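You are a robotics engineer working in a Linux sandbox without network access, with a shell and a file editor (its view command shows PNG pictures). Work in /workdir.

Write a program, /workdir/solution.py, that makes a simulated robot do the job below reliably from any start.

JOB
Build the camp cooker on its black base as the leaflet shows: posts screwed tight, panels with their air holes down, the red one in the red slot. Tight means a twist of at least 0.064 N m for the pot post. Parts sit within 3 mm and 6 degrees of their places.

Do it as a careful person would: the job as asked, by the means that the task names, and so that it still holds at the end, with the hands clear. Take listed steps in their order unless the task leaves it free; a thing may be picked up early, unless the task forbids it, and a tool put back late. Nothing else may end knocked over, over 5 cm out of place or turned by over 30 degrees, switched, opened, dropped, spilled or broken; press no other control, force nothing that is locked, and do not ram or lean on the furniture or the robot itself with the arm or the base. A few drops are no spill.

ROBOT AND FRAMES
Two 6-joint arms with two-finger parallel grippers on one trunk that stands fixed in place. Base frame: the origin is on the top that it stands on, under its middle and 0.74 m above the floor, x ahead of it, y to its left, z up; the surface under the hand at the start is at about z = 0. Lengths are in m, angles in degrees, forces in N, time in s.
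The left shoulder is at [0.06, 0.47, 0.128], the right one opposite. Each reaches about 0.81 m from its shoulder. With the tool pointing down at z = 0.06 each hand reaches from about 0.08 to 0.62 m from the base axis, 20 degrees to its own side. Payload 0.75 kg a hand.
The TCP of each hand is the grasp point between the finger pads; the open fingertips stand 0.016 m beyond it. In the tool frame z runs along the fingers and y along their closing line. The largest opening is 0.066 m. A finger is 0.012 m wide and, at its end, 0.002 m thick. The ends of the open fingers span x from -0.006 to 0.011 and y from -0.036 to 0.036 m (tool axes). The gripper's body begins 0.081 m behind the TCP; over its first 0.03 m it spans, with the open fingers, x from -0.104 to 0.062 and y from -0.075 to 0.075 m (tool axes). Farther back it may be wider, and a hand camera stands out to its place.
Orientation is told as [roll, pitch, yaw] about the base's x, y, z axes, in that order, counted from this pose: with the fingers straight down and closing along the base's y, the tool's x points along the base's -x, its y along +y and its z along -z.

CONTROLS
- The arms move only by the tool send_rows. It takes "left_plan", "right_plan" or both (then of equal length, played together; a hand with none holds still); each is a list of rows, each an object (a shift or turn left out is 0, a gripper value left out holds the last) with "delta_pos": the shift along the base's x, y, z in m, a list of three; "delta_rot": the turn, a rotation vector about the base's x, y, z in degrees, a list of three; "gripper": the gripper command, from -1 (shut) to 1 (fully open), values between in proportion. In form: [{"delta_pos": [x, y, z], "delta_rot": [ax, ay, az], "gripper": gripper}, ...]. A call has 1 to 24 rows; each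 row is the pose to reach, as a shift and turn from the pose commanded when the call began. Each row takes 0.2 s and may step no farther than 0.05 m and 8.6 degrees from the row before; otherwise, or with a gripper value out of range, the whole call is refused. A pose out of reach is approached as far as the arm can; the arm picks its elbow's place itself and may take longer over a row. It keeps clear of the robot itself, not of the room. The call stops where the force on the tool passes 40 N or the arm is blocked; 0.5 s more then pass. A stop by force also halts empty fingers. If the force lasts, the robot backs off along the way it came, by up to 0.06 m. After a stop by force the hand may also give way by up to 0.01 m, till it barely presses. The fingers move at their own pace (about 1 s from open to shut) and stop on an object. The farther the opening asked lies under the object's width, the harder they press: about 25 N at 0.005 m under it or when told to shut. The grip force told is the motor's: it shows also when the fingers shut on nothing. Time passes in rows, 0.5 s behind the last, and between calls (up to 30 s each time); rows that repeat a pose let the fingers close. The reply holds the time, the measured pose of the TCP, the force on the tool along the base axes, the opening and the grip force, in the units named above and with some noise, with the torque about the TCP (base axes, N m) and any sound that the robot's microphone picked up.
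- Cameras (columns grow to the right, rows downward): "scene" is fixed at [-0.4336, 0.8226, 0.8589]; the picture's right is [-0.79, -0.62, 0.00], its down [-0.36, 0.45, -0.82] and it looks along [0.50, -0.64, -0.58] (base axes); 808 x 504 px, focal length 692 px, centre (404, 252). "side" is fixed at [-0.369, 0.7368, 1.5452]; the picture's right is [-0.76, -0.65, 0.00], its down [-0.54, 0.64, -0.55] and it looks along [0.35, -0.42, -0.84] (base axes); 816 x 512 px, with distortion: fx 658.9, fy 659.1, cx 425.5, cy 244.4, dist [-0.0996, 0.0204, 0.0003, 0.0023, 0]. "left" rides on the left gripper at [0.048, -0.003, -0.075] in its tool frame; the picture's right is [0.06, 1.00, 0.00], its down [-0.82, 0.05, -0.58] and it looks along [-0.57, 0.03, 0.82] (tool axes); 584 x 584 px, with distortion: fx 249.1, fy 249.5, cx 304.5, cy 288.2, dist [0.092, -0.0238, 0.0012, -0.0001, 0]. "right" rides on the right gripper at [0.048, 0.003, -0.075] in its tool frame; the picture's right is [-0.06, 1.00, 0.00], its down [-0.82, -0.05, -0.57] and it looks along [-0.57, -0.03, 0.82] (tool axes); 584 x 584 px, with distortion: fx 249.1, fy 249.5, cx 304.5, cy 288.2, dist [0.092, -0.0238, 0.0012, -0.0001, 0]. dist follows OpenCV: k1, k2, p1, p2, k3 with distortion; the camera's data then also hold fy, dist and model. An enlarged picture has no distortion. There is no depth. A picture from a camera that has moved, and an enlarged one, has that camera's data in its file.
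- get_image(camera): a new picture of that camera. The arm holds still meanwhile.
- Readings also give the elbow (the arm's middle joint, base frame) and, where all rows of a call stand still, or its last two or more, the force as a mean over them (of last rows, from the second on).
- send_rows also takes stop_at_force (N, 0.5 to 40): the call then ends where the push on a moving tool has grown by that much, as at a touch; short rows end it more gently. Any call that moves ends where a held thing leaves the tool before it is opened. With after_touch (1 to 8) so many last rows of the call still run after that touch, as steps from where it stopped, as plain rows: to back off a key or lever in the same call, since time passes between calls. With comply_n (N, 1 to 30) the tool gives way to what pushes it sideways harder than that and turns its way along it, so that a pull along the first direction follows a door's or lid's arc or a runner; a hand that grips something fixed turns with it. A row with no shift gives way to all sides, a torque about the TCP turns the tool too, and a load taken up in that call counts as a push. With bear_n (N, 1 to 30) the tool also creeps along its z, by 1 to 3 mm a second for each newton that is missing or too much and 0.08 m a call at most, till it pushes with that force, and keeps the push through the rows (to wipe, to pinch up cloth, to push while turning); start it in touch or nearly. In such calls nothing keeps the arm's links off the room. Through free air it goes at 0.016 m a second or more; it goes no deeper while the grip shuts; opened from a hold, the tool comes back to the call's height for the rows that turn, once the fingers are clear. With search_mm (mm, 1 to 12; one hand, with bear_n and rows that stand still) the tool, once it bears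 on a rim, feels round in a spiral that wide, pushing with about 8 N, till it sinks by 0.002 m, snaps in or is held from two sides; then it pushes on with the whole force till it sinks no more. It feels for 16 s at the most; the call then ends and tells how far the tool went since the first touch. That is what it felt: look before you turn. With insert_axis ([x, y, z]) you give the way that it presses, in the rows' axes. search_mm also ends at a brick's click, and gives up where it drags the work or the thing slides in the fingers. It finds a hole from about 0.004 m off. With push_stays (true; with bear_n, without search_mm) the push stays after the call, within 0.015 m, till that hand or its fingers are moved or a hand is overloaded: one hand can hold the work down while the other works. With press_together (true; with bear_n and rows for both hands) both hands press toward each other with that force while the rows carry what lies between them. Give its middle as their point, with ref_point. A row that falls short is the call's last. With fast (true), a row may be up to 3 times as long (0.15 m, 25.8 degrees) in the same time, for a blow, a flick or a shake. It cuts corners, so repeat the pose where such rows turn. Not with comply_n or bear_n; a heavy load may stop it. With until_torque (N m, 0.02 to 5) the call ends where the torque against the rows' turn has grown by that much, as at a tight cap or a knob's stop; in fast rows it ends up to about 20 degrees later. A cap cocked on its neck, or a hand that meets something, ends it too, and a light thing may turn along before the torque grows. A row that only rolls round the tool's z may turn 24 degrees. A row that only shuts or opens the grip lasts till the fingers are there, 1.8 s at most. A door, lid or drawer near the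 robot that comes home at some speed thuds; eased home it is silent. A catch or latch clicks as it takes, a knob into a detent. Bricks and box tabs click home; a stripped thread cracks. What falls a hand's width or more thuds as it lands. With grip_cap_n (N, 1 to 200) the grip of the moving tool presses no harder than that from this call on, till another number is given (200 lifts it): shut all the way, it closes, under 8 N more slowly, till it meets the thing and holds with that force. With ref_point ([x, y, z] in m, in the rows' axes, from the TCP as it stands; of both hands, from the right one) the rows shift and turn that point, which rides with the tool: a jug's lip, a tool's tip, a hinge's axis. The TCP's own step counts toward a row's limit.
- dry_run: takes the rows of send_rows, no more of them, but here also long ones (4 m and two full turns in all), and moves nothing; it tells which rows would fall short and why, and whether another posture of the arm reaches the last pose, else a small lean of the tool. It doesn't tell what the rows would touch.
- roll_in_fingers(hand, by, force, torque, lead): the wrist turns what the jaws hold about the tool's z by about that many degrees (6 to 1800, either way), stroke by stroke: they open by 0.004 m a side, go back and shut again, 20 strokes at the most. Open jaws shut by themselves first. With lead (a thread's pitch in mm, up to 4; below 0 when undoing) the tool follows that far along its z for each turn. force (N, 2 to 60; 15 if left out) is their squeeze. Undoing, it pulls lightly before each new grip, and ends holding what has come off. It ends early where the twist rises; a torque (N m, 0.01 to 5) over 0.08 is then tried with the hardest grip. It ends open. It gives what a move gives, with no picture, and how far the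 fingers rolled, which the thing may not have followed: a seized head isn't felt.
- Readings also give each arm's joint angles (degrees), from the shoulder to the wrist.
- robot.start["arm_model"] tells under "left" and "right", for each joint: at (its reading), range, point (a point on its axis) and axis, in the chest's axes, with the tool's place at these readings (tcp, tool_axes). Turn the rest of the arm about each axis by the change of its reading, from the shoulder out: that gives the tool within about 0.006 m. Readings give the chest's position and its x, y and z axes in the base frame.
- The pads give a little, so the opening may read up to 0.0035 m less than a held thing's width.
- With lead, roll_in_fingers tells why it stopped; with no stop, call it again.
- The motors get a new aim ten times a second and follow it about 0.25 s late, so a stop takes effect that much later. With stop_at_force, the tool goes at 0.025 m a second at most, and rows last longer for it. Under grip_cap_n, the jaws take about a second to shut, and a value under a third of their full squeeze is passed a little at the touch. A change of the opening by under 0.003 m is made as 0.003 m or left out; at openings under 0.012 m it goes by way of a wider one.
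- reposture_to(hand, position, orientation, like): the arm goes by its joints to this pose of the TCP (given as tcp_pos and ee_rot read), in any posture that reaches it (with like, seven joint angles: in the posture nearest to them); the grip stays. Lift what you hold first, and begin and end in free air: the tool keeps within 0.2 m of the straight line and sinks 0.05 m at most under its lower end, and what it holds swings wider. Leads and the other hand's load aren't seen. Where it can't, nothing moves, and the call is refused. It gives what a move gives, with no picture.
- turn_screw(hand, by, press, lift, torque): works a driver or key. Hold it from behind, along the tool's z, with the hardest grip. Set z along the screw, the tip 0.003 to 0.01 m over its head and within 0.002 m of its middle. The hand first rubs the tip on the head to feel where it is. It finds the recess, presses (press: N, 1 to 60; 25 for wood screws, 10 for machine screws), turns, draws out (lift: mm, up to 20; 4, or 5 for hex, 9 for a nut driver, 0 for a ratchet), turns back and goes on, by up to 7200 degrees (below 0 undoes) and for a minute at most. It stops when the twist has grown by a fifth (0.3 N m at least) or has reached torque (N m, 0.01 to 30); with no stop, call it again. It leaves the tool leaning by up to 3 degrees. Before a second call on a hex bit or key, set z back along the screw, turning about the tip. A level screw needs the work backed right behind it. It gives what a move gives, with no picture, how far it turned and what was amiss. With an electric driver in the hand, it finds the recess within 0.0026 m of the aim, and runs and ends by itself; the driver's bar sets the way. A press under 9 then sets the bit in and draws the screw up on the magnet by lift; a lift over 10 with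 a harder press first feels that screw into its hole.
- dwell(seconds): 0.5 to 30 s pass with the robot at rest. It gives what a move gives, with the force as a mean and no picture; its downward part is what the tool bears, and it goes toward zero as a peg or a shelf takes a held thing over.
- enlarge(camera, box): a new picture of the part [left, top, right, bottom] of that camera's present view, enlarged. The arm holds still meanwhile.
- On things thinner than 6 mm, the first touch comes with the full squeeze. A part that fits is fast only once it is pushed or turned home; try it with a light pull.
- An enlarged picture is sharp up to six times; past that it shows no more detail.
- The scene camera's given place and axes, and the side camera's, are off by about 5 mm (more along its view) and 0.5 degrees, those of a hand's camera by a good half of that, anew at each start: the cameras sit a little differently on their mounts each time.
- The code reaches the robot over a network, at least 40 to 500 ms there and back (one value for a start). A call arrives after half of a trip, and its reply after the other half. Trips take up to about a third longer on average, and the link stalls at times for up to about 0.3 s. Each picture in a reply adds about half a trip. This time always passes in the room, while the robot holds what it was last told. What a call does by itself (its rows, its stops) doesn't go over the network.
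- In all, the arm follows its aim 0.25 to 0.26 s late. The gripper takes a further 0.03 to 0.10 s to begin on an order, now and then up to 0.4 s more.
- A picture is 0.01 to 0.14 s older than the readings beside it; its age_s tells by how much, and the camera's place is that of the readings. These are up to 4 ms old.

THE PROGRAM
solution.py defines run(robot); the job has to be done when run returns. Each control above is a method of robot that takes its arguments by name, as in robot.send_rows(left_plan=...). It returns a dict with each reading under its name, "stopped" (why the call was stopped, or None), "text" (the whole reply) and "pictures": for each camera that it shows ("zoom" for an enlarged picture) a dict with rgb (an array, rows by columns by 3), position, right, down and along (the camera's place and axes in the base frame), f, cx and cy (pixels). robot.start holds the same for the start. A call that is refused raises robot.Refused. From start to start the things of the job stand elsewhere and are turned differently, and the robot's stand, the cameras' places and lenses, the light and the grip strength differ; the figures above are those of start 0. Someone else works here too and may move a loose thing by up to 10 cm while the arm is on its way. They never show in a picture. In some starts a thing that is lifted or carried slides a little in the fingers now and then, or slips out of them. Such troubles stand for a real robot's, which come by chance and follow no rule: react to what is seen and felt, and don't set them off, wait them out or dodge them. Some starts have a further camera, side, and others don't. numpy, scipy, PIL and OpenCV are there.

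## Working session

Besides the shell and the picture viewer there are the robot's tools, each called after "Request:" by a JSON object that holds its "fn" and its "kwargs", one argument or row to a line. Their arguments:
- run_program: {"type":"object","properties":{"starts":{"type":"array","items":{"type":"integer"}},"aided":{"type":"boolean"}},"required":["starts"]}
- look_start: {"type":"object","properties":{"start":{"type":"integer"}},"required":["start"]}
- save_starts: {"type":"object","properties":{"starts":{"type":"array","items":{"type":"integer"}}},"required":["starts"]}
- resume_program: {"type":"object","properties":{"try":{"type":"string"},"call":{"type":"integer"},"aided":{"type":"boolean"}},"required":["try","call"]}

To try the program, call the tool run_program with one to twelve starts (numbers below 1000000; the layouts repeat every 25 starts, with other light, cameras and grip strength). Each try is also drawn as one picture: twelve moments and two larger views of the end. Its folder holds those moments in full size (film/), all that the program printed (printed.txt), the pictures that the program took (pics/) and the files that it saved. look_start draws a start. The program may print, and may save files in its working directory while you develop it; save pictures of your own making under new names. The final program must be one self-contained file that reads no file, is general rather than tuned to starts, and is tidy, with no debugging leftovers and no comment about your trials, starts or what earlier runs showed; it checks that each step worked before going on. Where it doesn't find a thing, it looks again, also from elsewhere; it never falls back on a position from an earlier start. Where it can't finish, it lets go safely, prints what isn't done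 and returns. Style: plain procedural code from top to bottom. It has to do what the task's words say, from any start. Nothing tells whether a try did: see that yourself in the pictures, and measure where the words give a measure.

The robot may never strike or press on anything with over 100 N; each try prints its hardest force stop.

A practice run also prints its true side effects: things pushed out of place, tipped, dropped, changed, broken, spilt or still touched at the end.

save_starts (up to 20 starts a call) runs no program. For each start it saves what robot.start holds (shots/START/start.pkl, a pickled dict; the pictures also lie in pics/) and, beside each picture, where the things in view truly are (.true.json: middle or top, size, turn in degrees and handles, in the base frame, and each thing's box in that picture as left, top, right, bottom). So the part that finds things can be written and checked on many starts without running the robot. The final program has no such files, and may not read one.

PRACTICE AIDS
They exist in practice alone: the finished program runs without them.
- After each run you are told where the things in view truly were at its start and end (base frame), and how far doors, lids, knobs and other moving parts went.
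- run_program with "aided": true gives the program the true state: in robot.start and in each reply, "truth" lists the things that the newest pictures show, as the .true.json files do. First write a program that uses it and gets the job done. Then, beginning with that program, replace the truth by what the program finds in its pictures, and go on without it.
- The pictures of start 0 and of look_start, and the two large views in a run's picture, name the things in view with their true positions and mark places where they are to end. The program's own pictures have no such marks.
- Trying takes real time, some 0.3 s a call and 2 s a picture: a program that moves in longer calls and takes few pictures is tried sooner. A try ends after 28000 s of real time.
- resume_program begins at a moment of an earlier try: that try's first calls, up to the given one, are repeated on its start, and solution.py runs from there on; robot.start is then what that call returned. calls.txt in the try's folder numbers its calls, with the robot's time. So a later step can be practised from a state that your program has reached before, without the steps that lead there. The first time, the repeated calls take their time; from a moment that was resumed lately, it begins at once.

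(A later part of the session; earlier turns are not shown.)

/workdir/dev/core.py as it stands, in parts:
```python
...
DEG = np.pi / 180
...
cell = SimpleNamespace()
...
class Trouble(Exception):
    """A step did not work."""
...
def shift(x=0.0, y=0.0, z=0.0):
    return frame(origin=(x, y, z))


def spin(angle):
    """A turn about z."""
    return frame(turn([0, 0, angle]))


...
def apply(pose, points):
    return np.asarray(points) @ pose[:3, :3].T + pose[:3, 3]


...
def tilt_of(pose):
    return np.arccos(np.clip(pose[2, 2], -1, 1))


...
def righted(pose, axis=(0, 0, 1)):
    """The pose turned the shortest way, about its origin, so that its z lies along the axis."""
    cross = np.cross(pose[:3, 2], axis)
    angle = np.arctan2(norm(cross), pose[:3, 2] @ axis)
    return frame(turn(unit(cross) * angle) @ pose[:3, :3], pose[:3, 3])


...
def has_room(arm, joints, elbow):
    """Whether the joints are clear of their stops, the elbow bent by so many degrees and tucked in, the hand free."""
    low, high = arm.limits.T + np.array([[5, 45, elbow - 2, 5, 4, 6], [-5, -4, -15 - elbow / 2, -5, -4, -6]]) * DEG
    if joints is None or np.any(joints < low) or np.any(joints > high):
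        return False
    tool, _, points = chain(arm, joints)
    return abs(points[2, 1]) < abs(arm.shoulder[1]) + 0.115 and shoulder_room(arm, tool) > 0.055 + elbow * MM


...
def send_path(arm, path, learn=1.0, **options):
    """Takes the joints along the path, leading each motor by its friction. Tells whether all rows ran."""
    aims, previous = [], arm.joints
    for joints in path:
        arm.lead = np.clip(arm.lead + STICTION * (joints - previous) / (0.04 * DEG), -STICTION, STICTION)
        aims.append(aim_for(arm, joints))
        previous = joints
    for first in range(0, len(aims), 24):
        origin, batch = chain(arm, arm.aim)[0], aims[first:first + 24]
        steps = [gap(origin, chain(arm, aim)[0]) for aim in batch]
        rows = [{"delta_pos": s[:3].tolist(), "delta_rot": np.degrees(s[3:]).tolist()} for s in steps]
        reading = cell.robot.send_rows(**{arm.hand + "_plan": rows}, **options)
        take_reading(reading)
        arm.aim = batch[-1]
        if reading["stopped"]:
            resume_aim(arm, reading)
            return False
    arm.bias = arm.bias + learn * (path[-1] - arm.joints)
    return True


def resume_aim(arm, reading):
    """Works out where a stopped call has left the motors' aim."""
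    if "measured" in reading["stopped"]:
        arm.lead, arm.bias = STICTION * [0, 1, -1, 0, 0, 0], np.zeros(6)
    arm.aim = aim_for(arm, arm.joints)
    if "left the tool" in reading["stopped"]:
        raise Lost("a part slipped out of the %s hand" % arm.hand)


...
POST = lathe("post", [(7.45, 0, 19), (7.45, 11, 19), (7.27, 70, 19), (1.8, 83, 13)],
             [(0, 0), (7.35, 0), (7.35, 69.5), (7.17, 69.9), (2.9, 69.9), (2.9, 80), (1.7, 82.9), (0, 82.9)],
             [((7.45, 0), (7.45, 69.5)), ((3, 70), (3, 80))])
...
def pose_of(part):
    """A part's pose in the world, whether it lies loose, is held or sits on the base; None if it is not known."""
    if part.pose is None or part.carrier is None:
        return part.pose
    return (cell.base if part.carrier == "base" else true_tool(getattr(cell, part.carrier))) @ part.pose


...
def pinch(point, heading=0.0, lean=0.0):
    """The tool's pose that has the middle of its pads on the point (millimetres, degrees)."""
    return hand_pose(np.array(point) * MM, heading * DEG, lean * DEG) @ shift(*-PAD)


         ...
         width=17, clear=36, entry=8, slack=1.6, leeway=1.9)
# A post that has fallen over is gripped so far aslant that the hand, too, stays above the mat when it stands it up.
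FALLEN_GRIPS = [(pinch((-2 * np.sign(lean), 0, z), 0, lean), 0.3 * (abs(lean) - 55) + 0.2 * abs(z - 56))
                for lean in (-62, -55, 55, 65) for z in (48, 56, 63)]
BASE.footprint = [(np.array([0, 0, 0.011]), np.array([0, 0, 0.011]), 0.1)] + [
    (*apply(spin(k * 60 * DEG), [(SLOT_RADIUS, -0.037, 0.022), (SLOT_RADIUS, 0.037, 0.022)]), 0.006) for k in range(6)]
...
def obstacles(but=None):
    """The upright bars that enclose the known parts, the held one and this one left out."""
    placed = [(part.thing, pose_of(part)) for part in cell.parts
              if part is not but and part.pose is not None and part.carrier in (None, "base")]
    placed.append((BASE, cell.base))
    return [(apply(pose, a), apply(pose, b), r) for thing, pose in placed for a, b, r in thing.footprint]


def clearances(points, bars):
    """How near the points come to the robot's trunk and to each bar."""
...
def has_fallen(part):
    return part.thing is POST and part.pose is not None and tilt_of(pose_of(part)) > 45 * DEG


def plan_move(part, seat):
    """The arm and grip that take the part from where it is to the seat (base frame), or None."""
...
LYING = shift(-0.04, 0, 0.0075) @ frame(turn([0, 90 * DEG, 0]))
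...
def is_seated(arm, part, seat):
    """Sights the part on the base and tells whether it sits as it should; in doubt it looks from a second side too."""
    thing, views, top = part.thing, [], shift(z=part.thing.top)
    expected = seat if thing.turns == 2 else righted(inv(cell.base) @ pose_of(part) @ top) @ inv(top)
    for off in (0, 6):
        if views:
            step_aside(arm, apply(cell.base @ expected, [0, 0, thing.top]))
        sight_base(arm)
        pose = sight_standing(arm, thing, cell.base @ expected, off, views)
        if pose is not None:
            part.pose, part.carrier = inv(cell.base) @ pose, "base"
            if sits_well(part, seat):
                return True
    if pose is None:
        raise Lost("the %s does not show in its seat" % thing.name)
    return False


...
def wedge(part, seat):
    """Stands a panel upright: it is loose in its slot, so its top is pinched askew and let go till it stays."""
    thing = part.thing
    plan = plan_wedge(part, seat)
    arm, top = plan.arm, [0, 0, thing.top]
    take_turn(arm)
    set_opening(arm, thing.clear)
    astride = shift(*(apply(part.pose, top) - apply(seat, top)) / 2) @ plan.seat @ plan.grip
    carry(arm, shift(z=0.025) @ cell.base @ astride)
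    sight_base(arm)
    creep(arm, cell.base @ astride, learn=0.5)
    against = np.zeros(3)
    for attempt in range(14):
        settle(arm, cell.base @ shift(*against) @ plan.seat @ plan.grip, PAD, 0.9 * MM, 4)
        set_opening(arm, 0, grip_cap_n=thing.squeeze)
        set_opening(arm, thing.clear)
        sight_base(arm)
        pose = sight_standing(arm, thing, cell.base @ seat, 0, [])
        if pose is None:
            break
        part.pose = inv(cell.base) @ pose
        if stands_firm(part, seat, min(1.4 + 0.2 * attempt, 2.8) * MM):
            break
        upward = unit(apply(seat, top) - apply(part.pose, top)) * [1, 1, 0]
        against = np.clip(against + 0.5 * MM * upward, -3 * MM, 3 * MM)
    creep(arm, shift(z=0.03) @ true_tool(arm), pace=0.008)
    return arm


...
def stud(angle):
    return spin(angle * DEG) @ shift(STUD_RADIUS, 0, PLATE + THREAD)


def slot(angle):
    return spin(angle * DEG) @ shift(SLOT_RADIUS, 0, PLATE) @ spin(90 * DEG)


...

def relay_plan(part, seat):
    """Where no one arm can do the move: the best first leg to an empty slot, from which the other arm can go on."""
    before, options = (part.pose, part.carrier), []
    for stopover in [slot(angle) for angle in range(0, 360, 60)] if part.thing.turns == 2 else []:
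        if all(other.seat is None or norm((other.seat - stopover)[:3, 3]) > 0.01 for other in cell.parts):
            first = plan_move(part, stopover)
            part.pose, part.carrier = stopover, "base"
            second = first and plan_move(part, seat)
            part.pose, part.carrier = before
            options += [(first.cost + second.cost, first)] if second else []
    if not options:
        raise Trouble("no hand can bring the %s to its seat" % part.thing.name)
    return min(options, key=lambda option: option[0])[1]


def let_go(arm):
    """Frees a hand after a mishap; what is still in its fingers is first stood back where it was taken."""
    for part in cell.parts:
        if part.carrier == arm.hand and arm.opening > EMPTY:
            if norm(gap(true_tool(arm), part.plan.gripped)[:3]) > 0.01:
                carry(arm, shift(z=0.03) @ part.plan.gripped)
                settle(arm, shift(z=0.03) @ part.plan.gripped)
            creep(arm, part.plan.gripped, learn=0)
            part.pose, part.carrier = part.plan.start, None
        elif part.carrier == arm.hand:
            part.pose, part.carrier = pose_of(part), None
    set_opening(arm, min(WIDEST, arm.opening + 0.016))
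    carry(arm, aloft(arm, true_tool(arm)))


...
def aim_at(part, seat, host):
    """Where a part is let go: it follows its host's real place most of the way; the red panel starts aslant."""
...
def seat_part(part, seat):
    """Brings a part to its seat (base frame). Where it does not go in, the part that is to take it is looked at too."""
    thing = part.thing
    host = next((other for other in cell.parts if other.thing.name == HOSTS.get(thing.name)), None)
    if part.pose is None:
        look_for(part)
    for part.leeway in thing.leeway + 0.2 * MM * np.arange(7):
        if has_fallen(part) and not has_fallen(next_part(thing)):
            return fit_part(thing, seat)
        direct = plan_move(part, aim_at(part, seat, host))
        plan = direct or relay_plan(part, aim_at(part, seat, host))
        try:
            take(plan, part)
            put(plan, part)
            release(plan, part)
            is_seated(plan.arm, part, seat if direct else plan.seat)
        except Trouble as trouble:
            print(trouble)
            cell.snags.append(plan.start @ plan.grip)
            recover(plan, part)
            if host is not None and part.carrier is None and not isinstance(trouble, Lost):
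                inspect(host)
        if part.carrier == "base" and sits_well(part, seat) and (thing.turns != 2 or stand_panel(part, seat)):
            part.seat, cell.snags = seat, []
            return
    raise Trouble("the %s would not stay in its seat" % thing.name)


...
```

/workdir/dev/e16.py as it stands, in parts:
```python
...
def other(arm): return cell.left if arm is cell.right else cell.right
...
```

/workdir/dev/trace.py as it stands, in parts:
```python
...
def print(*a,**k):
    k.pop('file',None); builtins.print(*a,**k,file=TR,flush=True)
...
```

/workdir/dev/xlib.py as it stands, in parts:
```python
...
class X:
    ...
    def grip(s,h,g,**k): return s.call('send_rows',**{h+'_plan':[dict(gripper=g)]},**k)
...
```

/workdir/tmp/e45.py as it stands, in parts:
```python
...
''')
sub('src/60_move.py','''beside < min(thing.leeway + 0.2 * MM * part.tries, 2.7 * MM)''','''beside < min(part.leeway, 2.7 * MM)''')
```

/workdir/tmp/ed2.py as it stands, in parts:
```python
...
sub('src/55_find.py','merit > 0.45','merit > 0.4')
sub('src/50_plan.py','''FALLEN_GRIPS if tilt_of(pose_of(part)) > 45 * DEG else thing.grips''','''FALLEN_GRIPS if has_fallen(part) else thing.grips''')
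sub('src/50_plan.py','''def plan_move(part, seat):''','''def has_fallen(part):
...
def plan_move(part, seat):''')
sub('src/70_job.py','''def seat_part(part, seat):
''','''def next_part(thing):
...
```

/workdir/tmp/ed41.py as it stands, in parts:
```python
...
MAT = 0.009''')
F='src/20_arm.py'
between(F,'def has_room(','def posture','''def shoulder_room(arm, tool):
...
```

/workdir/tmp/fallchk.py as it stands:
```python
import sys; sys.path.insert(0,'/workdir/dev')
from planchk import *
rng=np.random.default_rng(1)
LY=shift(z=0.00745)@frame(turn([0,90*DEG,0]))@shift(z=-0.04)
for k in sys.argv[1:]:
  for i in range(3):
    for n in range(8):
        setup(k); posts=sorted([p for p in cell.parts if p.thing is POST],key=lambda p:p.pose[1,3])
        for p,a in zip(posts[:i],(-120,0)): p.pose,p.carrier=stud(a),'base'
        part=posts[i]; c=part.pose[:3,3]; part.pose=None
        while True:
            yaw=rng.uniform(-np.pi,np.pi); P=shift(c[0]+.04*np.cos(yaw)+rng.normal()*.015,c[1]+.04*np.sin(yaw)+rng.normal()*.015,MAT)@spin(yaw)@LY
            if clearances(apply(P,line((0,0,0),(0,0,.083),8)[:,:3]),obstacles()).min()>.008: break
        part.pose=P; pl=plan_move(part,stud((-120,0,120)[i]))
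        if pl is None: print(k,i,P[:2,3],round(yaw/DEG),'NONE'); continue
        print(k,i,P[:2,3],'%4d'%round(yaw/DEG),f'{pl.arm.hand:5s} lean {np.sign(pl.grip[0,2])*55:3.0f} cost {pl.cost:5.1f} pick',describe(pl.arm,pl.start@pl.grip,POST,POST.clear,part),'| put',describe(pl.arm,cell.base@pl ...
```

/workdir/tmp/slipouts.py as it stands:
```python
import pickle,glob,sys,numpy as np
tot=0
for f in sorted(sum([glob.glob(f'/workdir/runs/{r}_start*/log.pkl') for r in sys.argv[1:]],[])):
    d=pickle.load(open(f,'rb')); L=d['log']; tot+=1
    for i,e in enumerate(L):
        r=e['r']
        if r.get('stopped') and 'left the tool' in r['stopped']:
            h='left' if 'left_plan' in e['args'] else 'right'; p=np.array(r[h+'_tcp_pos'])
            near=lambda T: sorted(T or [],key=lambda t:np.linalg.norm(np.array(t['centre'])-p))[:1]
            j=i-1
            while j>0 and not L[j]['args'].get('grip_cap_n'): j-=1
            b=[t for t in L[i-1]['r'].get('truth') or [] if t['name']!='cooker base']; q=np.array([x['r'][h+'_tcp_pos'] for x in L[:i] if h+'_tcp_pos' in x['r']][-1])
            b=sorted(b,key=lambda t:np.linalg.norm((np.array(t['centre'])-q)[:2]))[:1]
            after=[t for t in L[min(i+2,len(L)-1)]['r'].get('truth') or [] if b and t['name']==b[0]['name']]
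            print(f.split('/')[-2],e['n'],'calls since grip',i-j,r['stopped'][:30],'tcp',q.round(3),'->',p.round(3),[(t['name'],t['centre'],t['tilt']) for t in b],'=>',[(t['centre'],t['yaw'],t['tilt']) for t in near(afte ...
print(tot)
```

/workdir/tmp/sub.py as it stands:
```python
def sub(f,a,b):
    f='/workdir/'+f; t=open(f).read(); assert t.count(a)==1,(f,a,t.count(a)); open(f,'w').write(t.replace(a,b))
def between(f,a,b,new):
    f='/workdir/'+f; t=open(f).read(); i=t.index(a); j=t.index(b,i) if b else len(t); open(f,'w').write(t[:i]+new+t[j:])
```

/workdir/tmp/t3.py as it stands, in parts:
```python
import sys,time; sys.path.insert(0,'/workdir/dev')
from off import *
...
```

```bash
cd /workdir && python3 tmp/slipouts.py 032 033 034 035 036 037 038 039 040 041 042 2>&1 | cut -c1-260 | tail -40; ls runs | cut -d_ -f1 | uniq -c | tail -18; cat runs/045_start*/printed.txt | sort | uniq -c; sed -n '140,200p' src/30_see.py
```

```text
034_start141 532 calls since grip 1 stopped in row 7 (left hand):  tcp [0.396 0.234 0.099] -> [0.397 0.239 0.129] [('tall windscreen panel', [0.399, 0.237, 0.052], 3)] => [([0.407, 0.264, 0.046], 0.0, 32)]
037_start203 463 calls since grip 1 stopped in row 8 (left hand):  tcp [0.396 0.234 0.097] -> [0.394 0.234 0.127] [('tall windscreen panel', [0.4, 0.236, 0.052], 1)] => [([0.4, 0.235, 0.052], 0.0, 0)]
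037_start205 416 calls since grip 1 stopped in row 7 (right hand): tcp [ 0.296 -0.071  0.107] -> [ 0.297 -0.072  0.136] [('tall windscreen panel', [0.297, -0.072, 0.062], 2)] => [([0.297, -0.069, 0.061], -30.0, 6)]
039_start210 95 calls since grip 1 stopped in row 7 (left hand):  tcp [0.264 0.148 0.076] -> [0.264 0.15  0.105] [('pot post', [0.265, 0.15, 0.051], 0)] => [([0.267, 0.144, 0.051], -94.0, 10)]
041_start302 409 calls since grip 1 stopped in row 7 (right hand): tcp [ 0.287 -0.356  0.033] -> [ 0.286 -0.356  0.063] [('pot ring', [0.241, -0.333, 0.02], 0)] => [([0.241, -0.334, 0.02], -179.0, 0)]
041_start319 557 calls since grip 3 stopped in row 5 (left hand):  tcp [0.399 0.245 0.122] -> [0.398 0.245 0.21 ] [('tall windscreen panel', [0.399, 0.236, 0.082], 1)] => [([0.399, 0.24, 0.057], -1.0, 12)]
042_start307 564 calls since grip 1 stopped in row 8 (left hand):  tcp [0.402 0.327 0.096] -> [0.4   0.327 0.125] [('tall windscreen panel', [0.4, 0.327, 0.052], 3)] => [([0.396, 0.282, 0.022], 0.0, 90)]
042_start312 393 calls since grip 13 stopped in row 23 (right hand) tcp [ 0.326 -0.054  0.13 ] -> [ 0.343 -0.047  0.13 ] [('copper filler cover', [0.324, -0.054, 0.107], 0)] => [([0.3, -0.02, 0.032], -97.0, 138)]
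042_start322 321 calls since grip 37 stopped in row 3 (left hand):  tcp [ 0.331 -0.01   0.053] -> [ 0.332 -0.009  0.052] [('priming pan', [0.335, -0.007, 0.027], 0)] => [([0.334, -0.006, 0.027], -81.0, 0)]
79
      3 030
      3 031
      8 032
      8 033
     12 034
      1 035
      1 036
     12 037
      1 038
     12 039
      3 040
     12 041
     12 042
      1 043
      1 044
     12 045
      4 046
      8 047
      1 Not done: post at 120 degrees, tightening the post at -120 degrees, tightening the post at 0 degrees, tightening the post at 120 degrees, pan, stove, cover, checking the stove, ring, tall panel at -60 degrees, tall panel at -120 degrees, tall panel at 0 degrees, tall panel at 60 degrees, tall panel at 120 degrees, red panel, standing the panels upright, pot, lid, the last check.
     11 The cooker is built.
      1 a part slipped out of the left hand
      4 post at 120 degrees: the post was not found
      1 the ring is not where it was
def in_picture(view, spots, margin=4):
    return np.all((spots > margin) & (spots < np.array(view.image.shape[1::-1]) - 1 - margin), axis=-1)


def sample(image, spots, border=cv2.BORDER_CONSTANT):
    spots = np.clip(spots, -9999, 9999).astype(np.float32)
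    return cv2.remap(image, spots[..., 0], spots[..., 1], cv2.INTER_LINEAR, borderMode=border)


def redness(view, points):
    colour = np.median(sample(view.image, pixels(view, apply(inv(view.camera), points))[None])[0], 0)
    return (colour[0] - colour[1]) / (colour[0] + 20)


def tool_in_picture(arm, picture):
    """The tool's reading at the time of a picture; the offsets of the camera's given place are learnt on the way."""
    tool = reported_camera(picture) @ inv(arm.mount)
    slopes = np.c_[np.eye(3), tool[:3, :3]]
    arm.squares += slopes.T @ slopes
    arm.products += slopes.T @ gap(tool, reported_tool(cell.reading, arm.hand)).reshape(2, 3).T
    move, swing = (slopes @ np.linalg.solve(arm.squares, arm.products)).T
    return frame(turn(swing) @ tool[:3, :3], tool[:3, 3] + move)


def make_view(arm, picture):
    exact = solve_joints(arm, tool_in_picture(arm, picture), arm.joints, nominal=True)
    arm.joints = arm.joints if exact is None else exact
    view = SimpleNamespace(
        arm=arm, joints=arm.joints.copy(), opening=arm.opening, slopes={},
        image=cv2.GaussianBlur(picture["rgb"].astype(np.float32), (0, 0), 0.7), dist=picture.get("dist"),
        fx=picture["f"], fy=picture.get("fy", picture["f"]), cx=picture["cx"] - 0.5, cy=picture["cy"] - 0.5)
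    place_view(view)
    return view


def place_view(view):
    view.tool = true_tool(view.arm, view.joints)
    view.camera = view.tool @ true_mount(view.arm)


def look(arm, points=None, margin=12):
    """A picture from the hand's camera, enlarged round the points if they are given."""
    if points is not None:
        points = apply(inv(true_tool(arm) @ true_mount(arm)), points)
        spots = pixels(arm.lens, points)
        size = arm.lens.image.shape[0]
        low, high = np.clip(spots.min(0) - margin, 0, size), np.clip(spots.max(0) + margin, 0, size)
        half = max((high - low).max() / 2, size / 11, arm.lens.fx * 0.048 / norm(points.mean(0)))
        if half < 0.45 * size:
            centre = np.clip((low + high) / 2, half, size - half)
            box = np.r_[centre - half, centre + half].tolist()
            return make_view(arm, cell.robot.enlarge(camera=arm.hand, box=box)["pictures"]["zoom"])
    return make_view(arm, cell.robot.get_image(camera=arm.hand)["pictures"][arm.hand])


def in_the_way(view, points, thing, pose):
    """Which world points on a thing at this pose are hidden by the fingers or by the other parts."""
    others = [(FINGERS[side], view.tool @ shift(y=side * view.opening / 2)) for side in (1, -1)]
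    for part in cell.parts:
        place = pose_of(part)
        if place is not None and (part.thing is not thing or norm(place[:3, 3] - pose[:3, 3]) > 0.025):
```

```bash
cd /workdir/tmp && cat > ed3.py <<'EOF'
from sub import *
sub('src/20_arm.py','''    """Whether the joints are clear of their stops, the elbow bent by so many degrees and tucked in, the hand free."""
    low, high = arm.limits.T + np.array([[5, 45, elbow - 2, 5, 4, 6], [-5, -4, -15 - elbow / 2, -5, -4, -6]]) * DEG
    if joints is None or np.any(joints < low) or np.any(joints > high):
''','''    """Whether the joints are clear of their stops, elbow and wrist bent by so many degrees, and the arm free."""
    low, high = arm.limits.T + np.array([[5, 45, elbow - 2, 5, 4, 6], [-5, -4, -15 - elbow / 2, -5, -4, -6]]) * DEG
    if joints is None or np.any(joints < low) or np.any(joints > high) or joints[4] < elbow * DEG:
''')
sub('src/20_arm.py','''        if reading["stopped"]:
            resume_aim(arm, reading)
''','''        if reading["stopped"] or "out of reach" in reading["text"]:
            resume_aim(arm, reading["stopped"] or "")
''')
sub('src/20_arm.py','''def resume_aim(arm, reading):
    """Works out where a stopped call has left the motors' aim."""
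    if "measured" in reading["stopped"]:''','''def resume_aim(arm, why):
    """Works out where a call that ended early has left the motors' aim."""
    if "measured" in why:''')
sub('src/20_arm.py','''if "left the tool" in reading["stopped"]:''','''if "left the tool" in why:''')
between('src/50_plan.py','# A post that has fallen over is gripped','BASE.footprint =','''# A fallen post is gripped so far aslant that the hand stays above the mat as it stands it up, or squarely to shift it.
FALLEN_GRIPS = [(pinch((-2 * np.sign(lean), 0, z), 0, lean), 0.3 * (abs(lean) - 55) + 0.2 * abs(z - 56))
                for lean in (-62, -55, 55, 65) for z in (48, 56, 63)]
FALLEN_GRIPS += [(pinch((-2 * np.sign(lean), 0, z), 0, lean), 1) for lean in (-90, 90) for z in (30, 45)]
''')
sub('src/60_move.py','''    expected = seat if thing.turns == 2 else righted(inv(cell.base) @ pose_of(part) @ top) @ inv(top)
''','''    upright = righted(inv(cell.base) @ pose_of(part) @ top) @ inv(top)
    expected = seat if thing.turns == 2 or has_fallen(part) else upright
''')
between('src/70_job.py','def relay_plan(part, seat):','def let_go(arm):','''def stopovers(part):
    """Where a part may rest on its way (base frame): a panel in an empty slot, a fallen post clear of all else."""
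    if has_fallen(part):
        spots, bars = [shift(-0.085, y) @ spin(np.pi) @ LYING for y in np.arange(-0.28, 0.3, 0.04)], obstacles(but=part)
        return [spot for spot in spots if clearances(apply(cell.base @ spot, POST.points), bars).min() > 0.015]
    taken = [other.seat for other in cell.parts if other.seat is not None]
    slots = [slot(angle) for angle in range(0, 360, 60) if part.thing.turns == 2]
    return [spot for spot in slots if all(norm((seat - spot)[:3, 3]) > 0.01 for seat in taken)]


def next_leg(part, seat, direct):
    """The direct plan; where there is none, or a cramped one for a fallen post, the best first leg to a stopover."""
    before, options = (part.pose, part.carrier), [(direct.cost, direct)] if direct else []
    for stopover in stopovers(part) if not direct or (has_fallen(part) and direct.cost > 6) else []:
        first = plan_move(part, stopover)
        part.pose, part.carrier = stopover, "base"
        second = first and plan_move(part, seat)
        part.pose, part.carrier = before
        options += [(first.cost + second.cost, first)] if second else []
    if not options:
        raise Trouble("no hand can bring the %s to its seat" % part.thing.name)
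    return min(options, key=lambda option: option[0])[1]


''')
sub('src/70_job.py','''plan = direct or relay_plan(part, aim_at(part, seat, host))''','''plan = next_leg(part, aim_at(part, seat, host), direct)''')
sub('src/70_job.py','''seat if direct else plan.seat''','''seat if plan is direct else plan.seat''')
EOF
python3 ed3.py && cd .. && grep -n "relay_plan\|resume_aim" dev/*.py tmp/*.py | grep -v "core.py\|ed[0-9]*.py" | head; dev/build.sh dev/x7.py && python3 - <<'EOF'
t=open('/workdir/tmp/fallchk.py').read()
t=t.replace("part.pose=P; pl=plan_move(part,stud((-120,0,120)[i]))","part.pose=P; t0=time.time(); S=stud((-120,0,120)[i]); d=plan_move(part,S); pl=next_leg(part,S,d); print('direct %.1f'%d.cost if d else None,'' if pl is d else 'RELAY %s'%pl.seat[:2,3],'%.0fs'%(time.time()-t0),end=' ')")
t=t.replace("import sys;","import sys,time;").replace("for i in range(3):","for i in (2,):").replace("range(8):\n        setup","range(14):\n        setup").replace("{np.sign(pl.grip[0,2])*55:3.0f}","{180-tilt_of(pl.grip)/DEG:3.0f}")
open('/workdir/tmp/fallchk2.py','w').write(t)
EOF
python3 tmp/fallchk2.py 0 4 | cut -c1-230
```

```text
tmp/before.py:269:            resume_aim(arm, reading)
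tmp/before.py:275:def resume_aim(arm, reading):
tmp/before.py:1577:def relay_plan(part, seat):
tmp/before.py:1642:        plan = direct or relay_plan(part, aim_at(part, seat, host))
tmp/e2.py:112:        plan = direct or relay_plan(part, aim_at(part, seat, host))
direct 34.6 RELAY [-0.04  0.2 ] 6s 0 2 [0.28 0.21]    4 left  lean  90 cost   3.1 pick head     4 tilt   0 elb 115 roll   50 room [14.95 14.95 14.95] | put head   180 tilt   0 elb 110 roll -121 room [24.97 27.44 30.42]
direct 4.4  0s 0 2 [0.28 0.21]  162 left  lean  55 cost   4.4 pick head   -18 tilt  35 elb 149 roll  111 room [ 6.26 10.56 79.18] | put head  -165 tilt  55 elb  65 roll  -70 room [22.55 34.23 38.49]
direct 7.9 RELAY [-0.04  0.12] 6s 0 2 [0.27 0.21]  118 left  lean  90 cost   2.3 pick head   -62 tilt   0 elb 129 roll  -13 room [14.95 17.44 22.46] | put head    -0 tilt   0 elb  93 roll   65 room [15.   21.36 27.19]
direct 0.6  0s 0 2 [0.27 0.21] -170 left  lean  55 cost   0.6 pick head  -170 tilt  35 elb 133 roll  -53 room [26.32 51.11 62.53] | put head   -45 tilt  55 elb 111 roll  110 room [39.3 39.3 39.3]
direct 3.3  1s 0 2 [0.26 0.2 ]  -61 left  lean  55 cost   3.3 pick head   -61 tilt  35 elb  73 roll   -5 room [3.87 7.27 9.25] | put head   -45 tilt  55 elb 111 roll  110 room [39.3 39.3 39.3]
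direct 34.6 RELAY [-0.04  0.2 ] 7s 0 2 [0.27 0.2 ]  -17 left  lean  90 cost   2.7 pick head   -17 tilt   0 elb 111 roll   32 room [14.95 14.95 14.95] | put head   180 tilt   0 elb 112 roll -119 room [39.91 41.52 43.58]
direct 0.3  1s 0 2 [0.26 0.21] -107 left  lean  55 cost   0.3 pick head  -107 tilt  35 elb  91 roll  -29 room [ 0.62 11.62 17.98] | put head   -45 tilt  55 elb 111 roll  110 room [39.3 39.3 39.3]
direct 1.5  1s 0 2 [0.28 0.22]  -79 left  lean  55 cost   1.5 pick head   -79 tilt  35 elb  80 roll  -18 room [ 0.62  0.62 11.6 ] | put head   -45 tilt  55 elb 111 roll  110 room [39.3 39.3 39.3]
direct 1.0  0s 0 2 [0.24 0.2 ]  166 left  lean  55 cost   1.0 pick head   166 tilt  35 elb 146 roll  -59 room [ 14.43  37.18 128.07] | put head   -45 tilt  55 elb 111 roll  110 room [39.3 39.3 39.3]
direct 0.6  1s 0 2 [0.27 0.21]  -80 left  lean  55 cost   0.6 pick head   -80 tilt  35 elb  79 roll  -17 room [ 0.62  0.62 11.62] | put head   -45 tilt  55 elb 111 roll  110 room [39.3 39.3 39.3]
direct 0.5  1s 0 2 [0.25 0.2 ] -138 left  lean  55 cost   0.5 pick head  -138 tilt  35 elb 109 roll  -41 room [38.33 58.95 72.62] | put head   -45 tilt  55 elb 111 roll  110 room [39.3 39.3 39.3]
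direct 29.6 RELAY [-0.04  0.2 ] 7s 0 2 [0.27 0.21]   41 left  lean  90 cost   3.3 pick head    41 tilt   0 elb 121 roll   85 room [14.95 14.95 14.95] | put head   180 tilt   0 elb 110 roll -121 room [24.97 27.44 30.42]
direct 23.1 RELAY [-0.04  0.2 ] 7s 0 2 [0.24 0.21]   10 left  lean  90 cost   3.1 pick head    10 tilt   0 elb 119 roll   58 room [14.95 14.95 14.95] | put head   180 tilt   0 elb 112 roll -119 room [39.91 41.52 43.58]
direct 12.2 RELAY [-0.04  0.16] 7s 0 2 [0.25 0.19]   51 left  lean  90 cost   2.8 pick head  -129 tilt   0 elb 123 roll  -78 room [14.95 17.34 32.1 ] | put head    -0 tilt   0 elb 101 roll   61 room [15.   15.   39.04]
direct 0.4  1s 4 2 [0.25 0.25]  -86 left  lean  55 cost   0.4 pick head   -86 tilt  35 elb  96 roll  -19 room [ 0.62 11.62 11.71] | put head   -30 tilt  55 elb 116 roll  114 room [39.3  39.3  41.81]
direct 40.3 RELAY [-0.04  0.16] 7s 4 2 [0.27 0.25]    4 left  lean  90 cost   3.1 pick head     4 tilt   0 elb 121 roll   45 room [14.95 14.95 14.95] | put head   180 tilt   0 elb 114 roll -120 room [39.85 41.81 44.93]
direct 1.1  1s 4 2 [0.28 0.25] -111 left  lean  55 cost   1.1 pick head  -111 tilt  35 elb 103 roll  -33 room [ 5.34 11.62 12.94] | put head   -30 tilt  55 elb 116 roll  114 room [39.3  39.3  41.81]
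direct 0.6  0s 4 2 [0.25 0.27] -151 left  lean  55 cost   0.6 pick head  -151 tilt  35 elb 133 roll  -43 room [37.49 71.49 74.68] | put head   -30 tilt  55 elb 116 roll  114 room [39.3  39.3  41.81]
direct 0.8  0s 4 2 [0.27 0.24] -177 left  lean  55 cost   0.8 pick head  -177 tilt  35 elb 143 roll  -55 room [ 26.06  52.1  110.95] | put head   -30 tilt  55 elb 116 roll  114 room [39.3  39.3  41.81]
direct 20.8 RELAY [-0.04  0.16] 7s 4 2 [0.28 0.23]   50 left  lean  90 cost   3.7 pick head  -130 tilt   0 elb 124 roll  -87 room [11.3  13.93 14.95] | put head    -0 tilt   0 elb 112 roll   57 room [15.   15.   39.04]
direct 0.5  1s 4 2 [0.28 0.25] -126 left  lean  55 cost   0.5 pick head  -126 tilt  35 elb 112 roll  -39 room [17.9  24.41 25.65] | put head   -30 tilt  55 elb 116 roll  114 room [39.3  39.3  41.81]
direct 27.6 RELAY [-0.04  0.16] 7s 4 2 [0.28 0.26]  -28 left  lean  90 cost   2.7 pick head   -28 tilt   0 elb 121 roll   15 room [14.95 14.95 14.95] | put head   180 tilt   0 elb 112 roll -122 room [24.88 27.87 39.04]
direct 11.8 RELAY [-0.04  0.16] 8s 4 2 [0.26 0.23]   62 left  lean  90 cost   3.0 pick head  -118 tilt   0 elb 128 roll  -72 room [14.95 14.95 17.78] | put head    -0 tilt   0 elb 112 roll   57 room [15.   15.   39.04]
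direct 0.7  0s 4 2 [0.28 0.25] -157 left  lean  55 cost   0.7 pick head  -157 tilt  35 elb 131 roll  -49 room [41.59 73.22 77.22] | put head   -30 tilt  55 elb 116 roll  114 room [39.3  39.3  41.81]
direct 15.8 RELAY [-0.04  0.16] 7s 4 2 [0.27 0.26]  -45 left  lean  90 cost   2.6 pick head   -45 tilt   0 elb 122 roll   -0 room [14.95 14.95 14.95] | put head   180 tilt   0 elb 112 roll -122 room [24.88 27.87 39.04]
direct 0.5  1s 4 2 [0.27 0.25] -116 left  lean  55 cost   0.5 pick head  -116 tilt  35 elb 108 roll  -34 room [ 6.52  7.76 11.62] | put head   -30 tilt  55 elb 116 roll  114 room [39.3  39.3  41.81]
direct 1.1  1s 4 2 [0.28 0.22]  -86 right lean  55 cost   1.1 pick head    94 tilt  35 elb  50 roll  -40 room [17.83 17.83 17.83] | put head   165 tilt  55 elb  55 roll  -74 room [18.55 40.53 40.53]
direct 20.8 RELAY [-0.04  0.16] 7s 4 2 [0.27 0.23]   48 left  lean  90 cost   3.0 pick head  -132 tilt   0 elb 126 roll  -88 room [14.95 14.95 22.61] | put head    -0 tilt   0 elb 112 roll   57 room [15.   15.   39.04]
```

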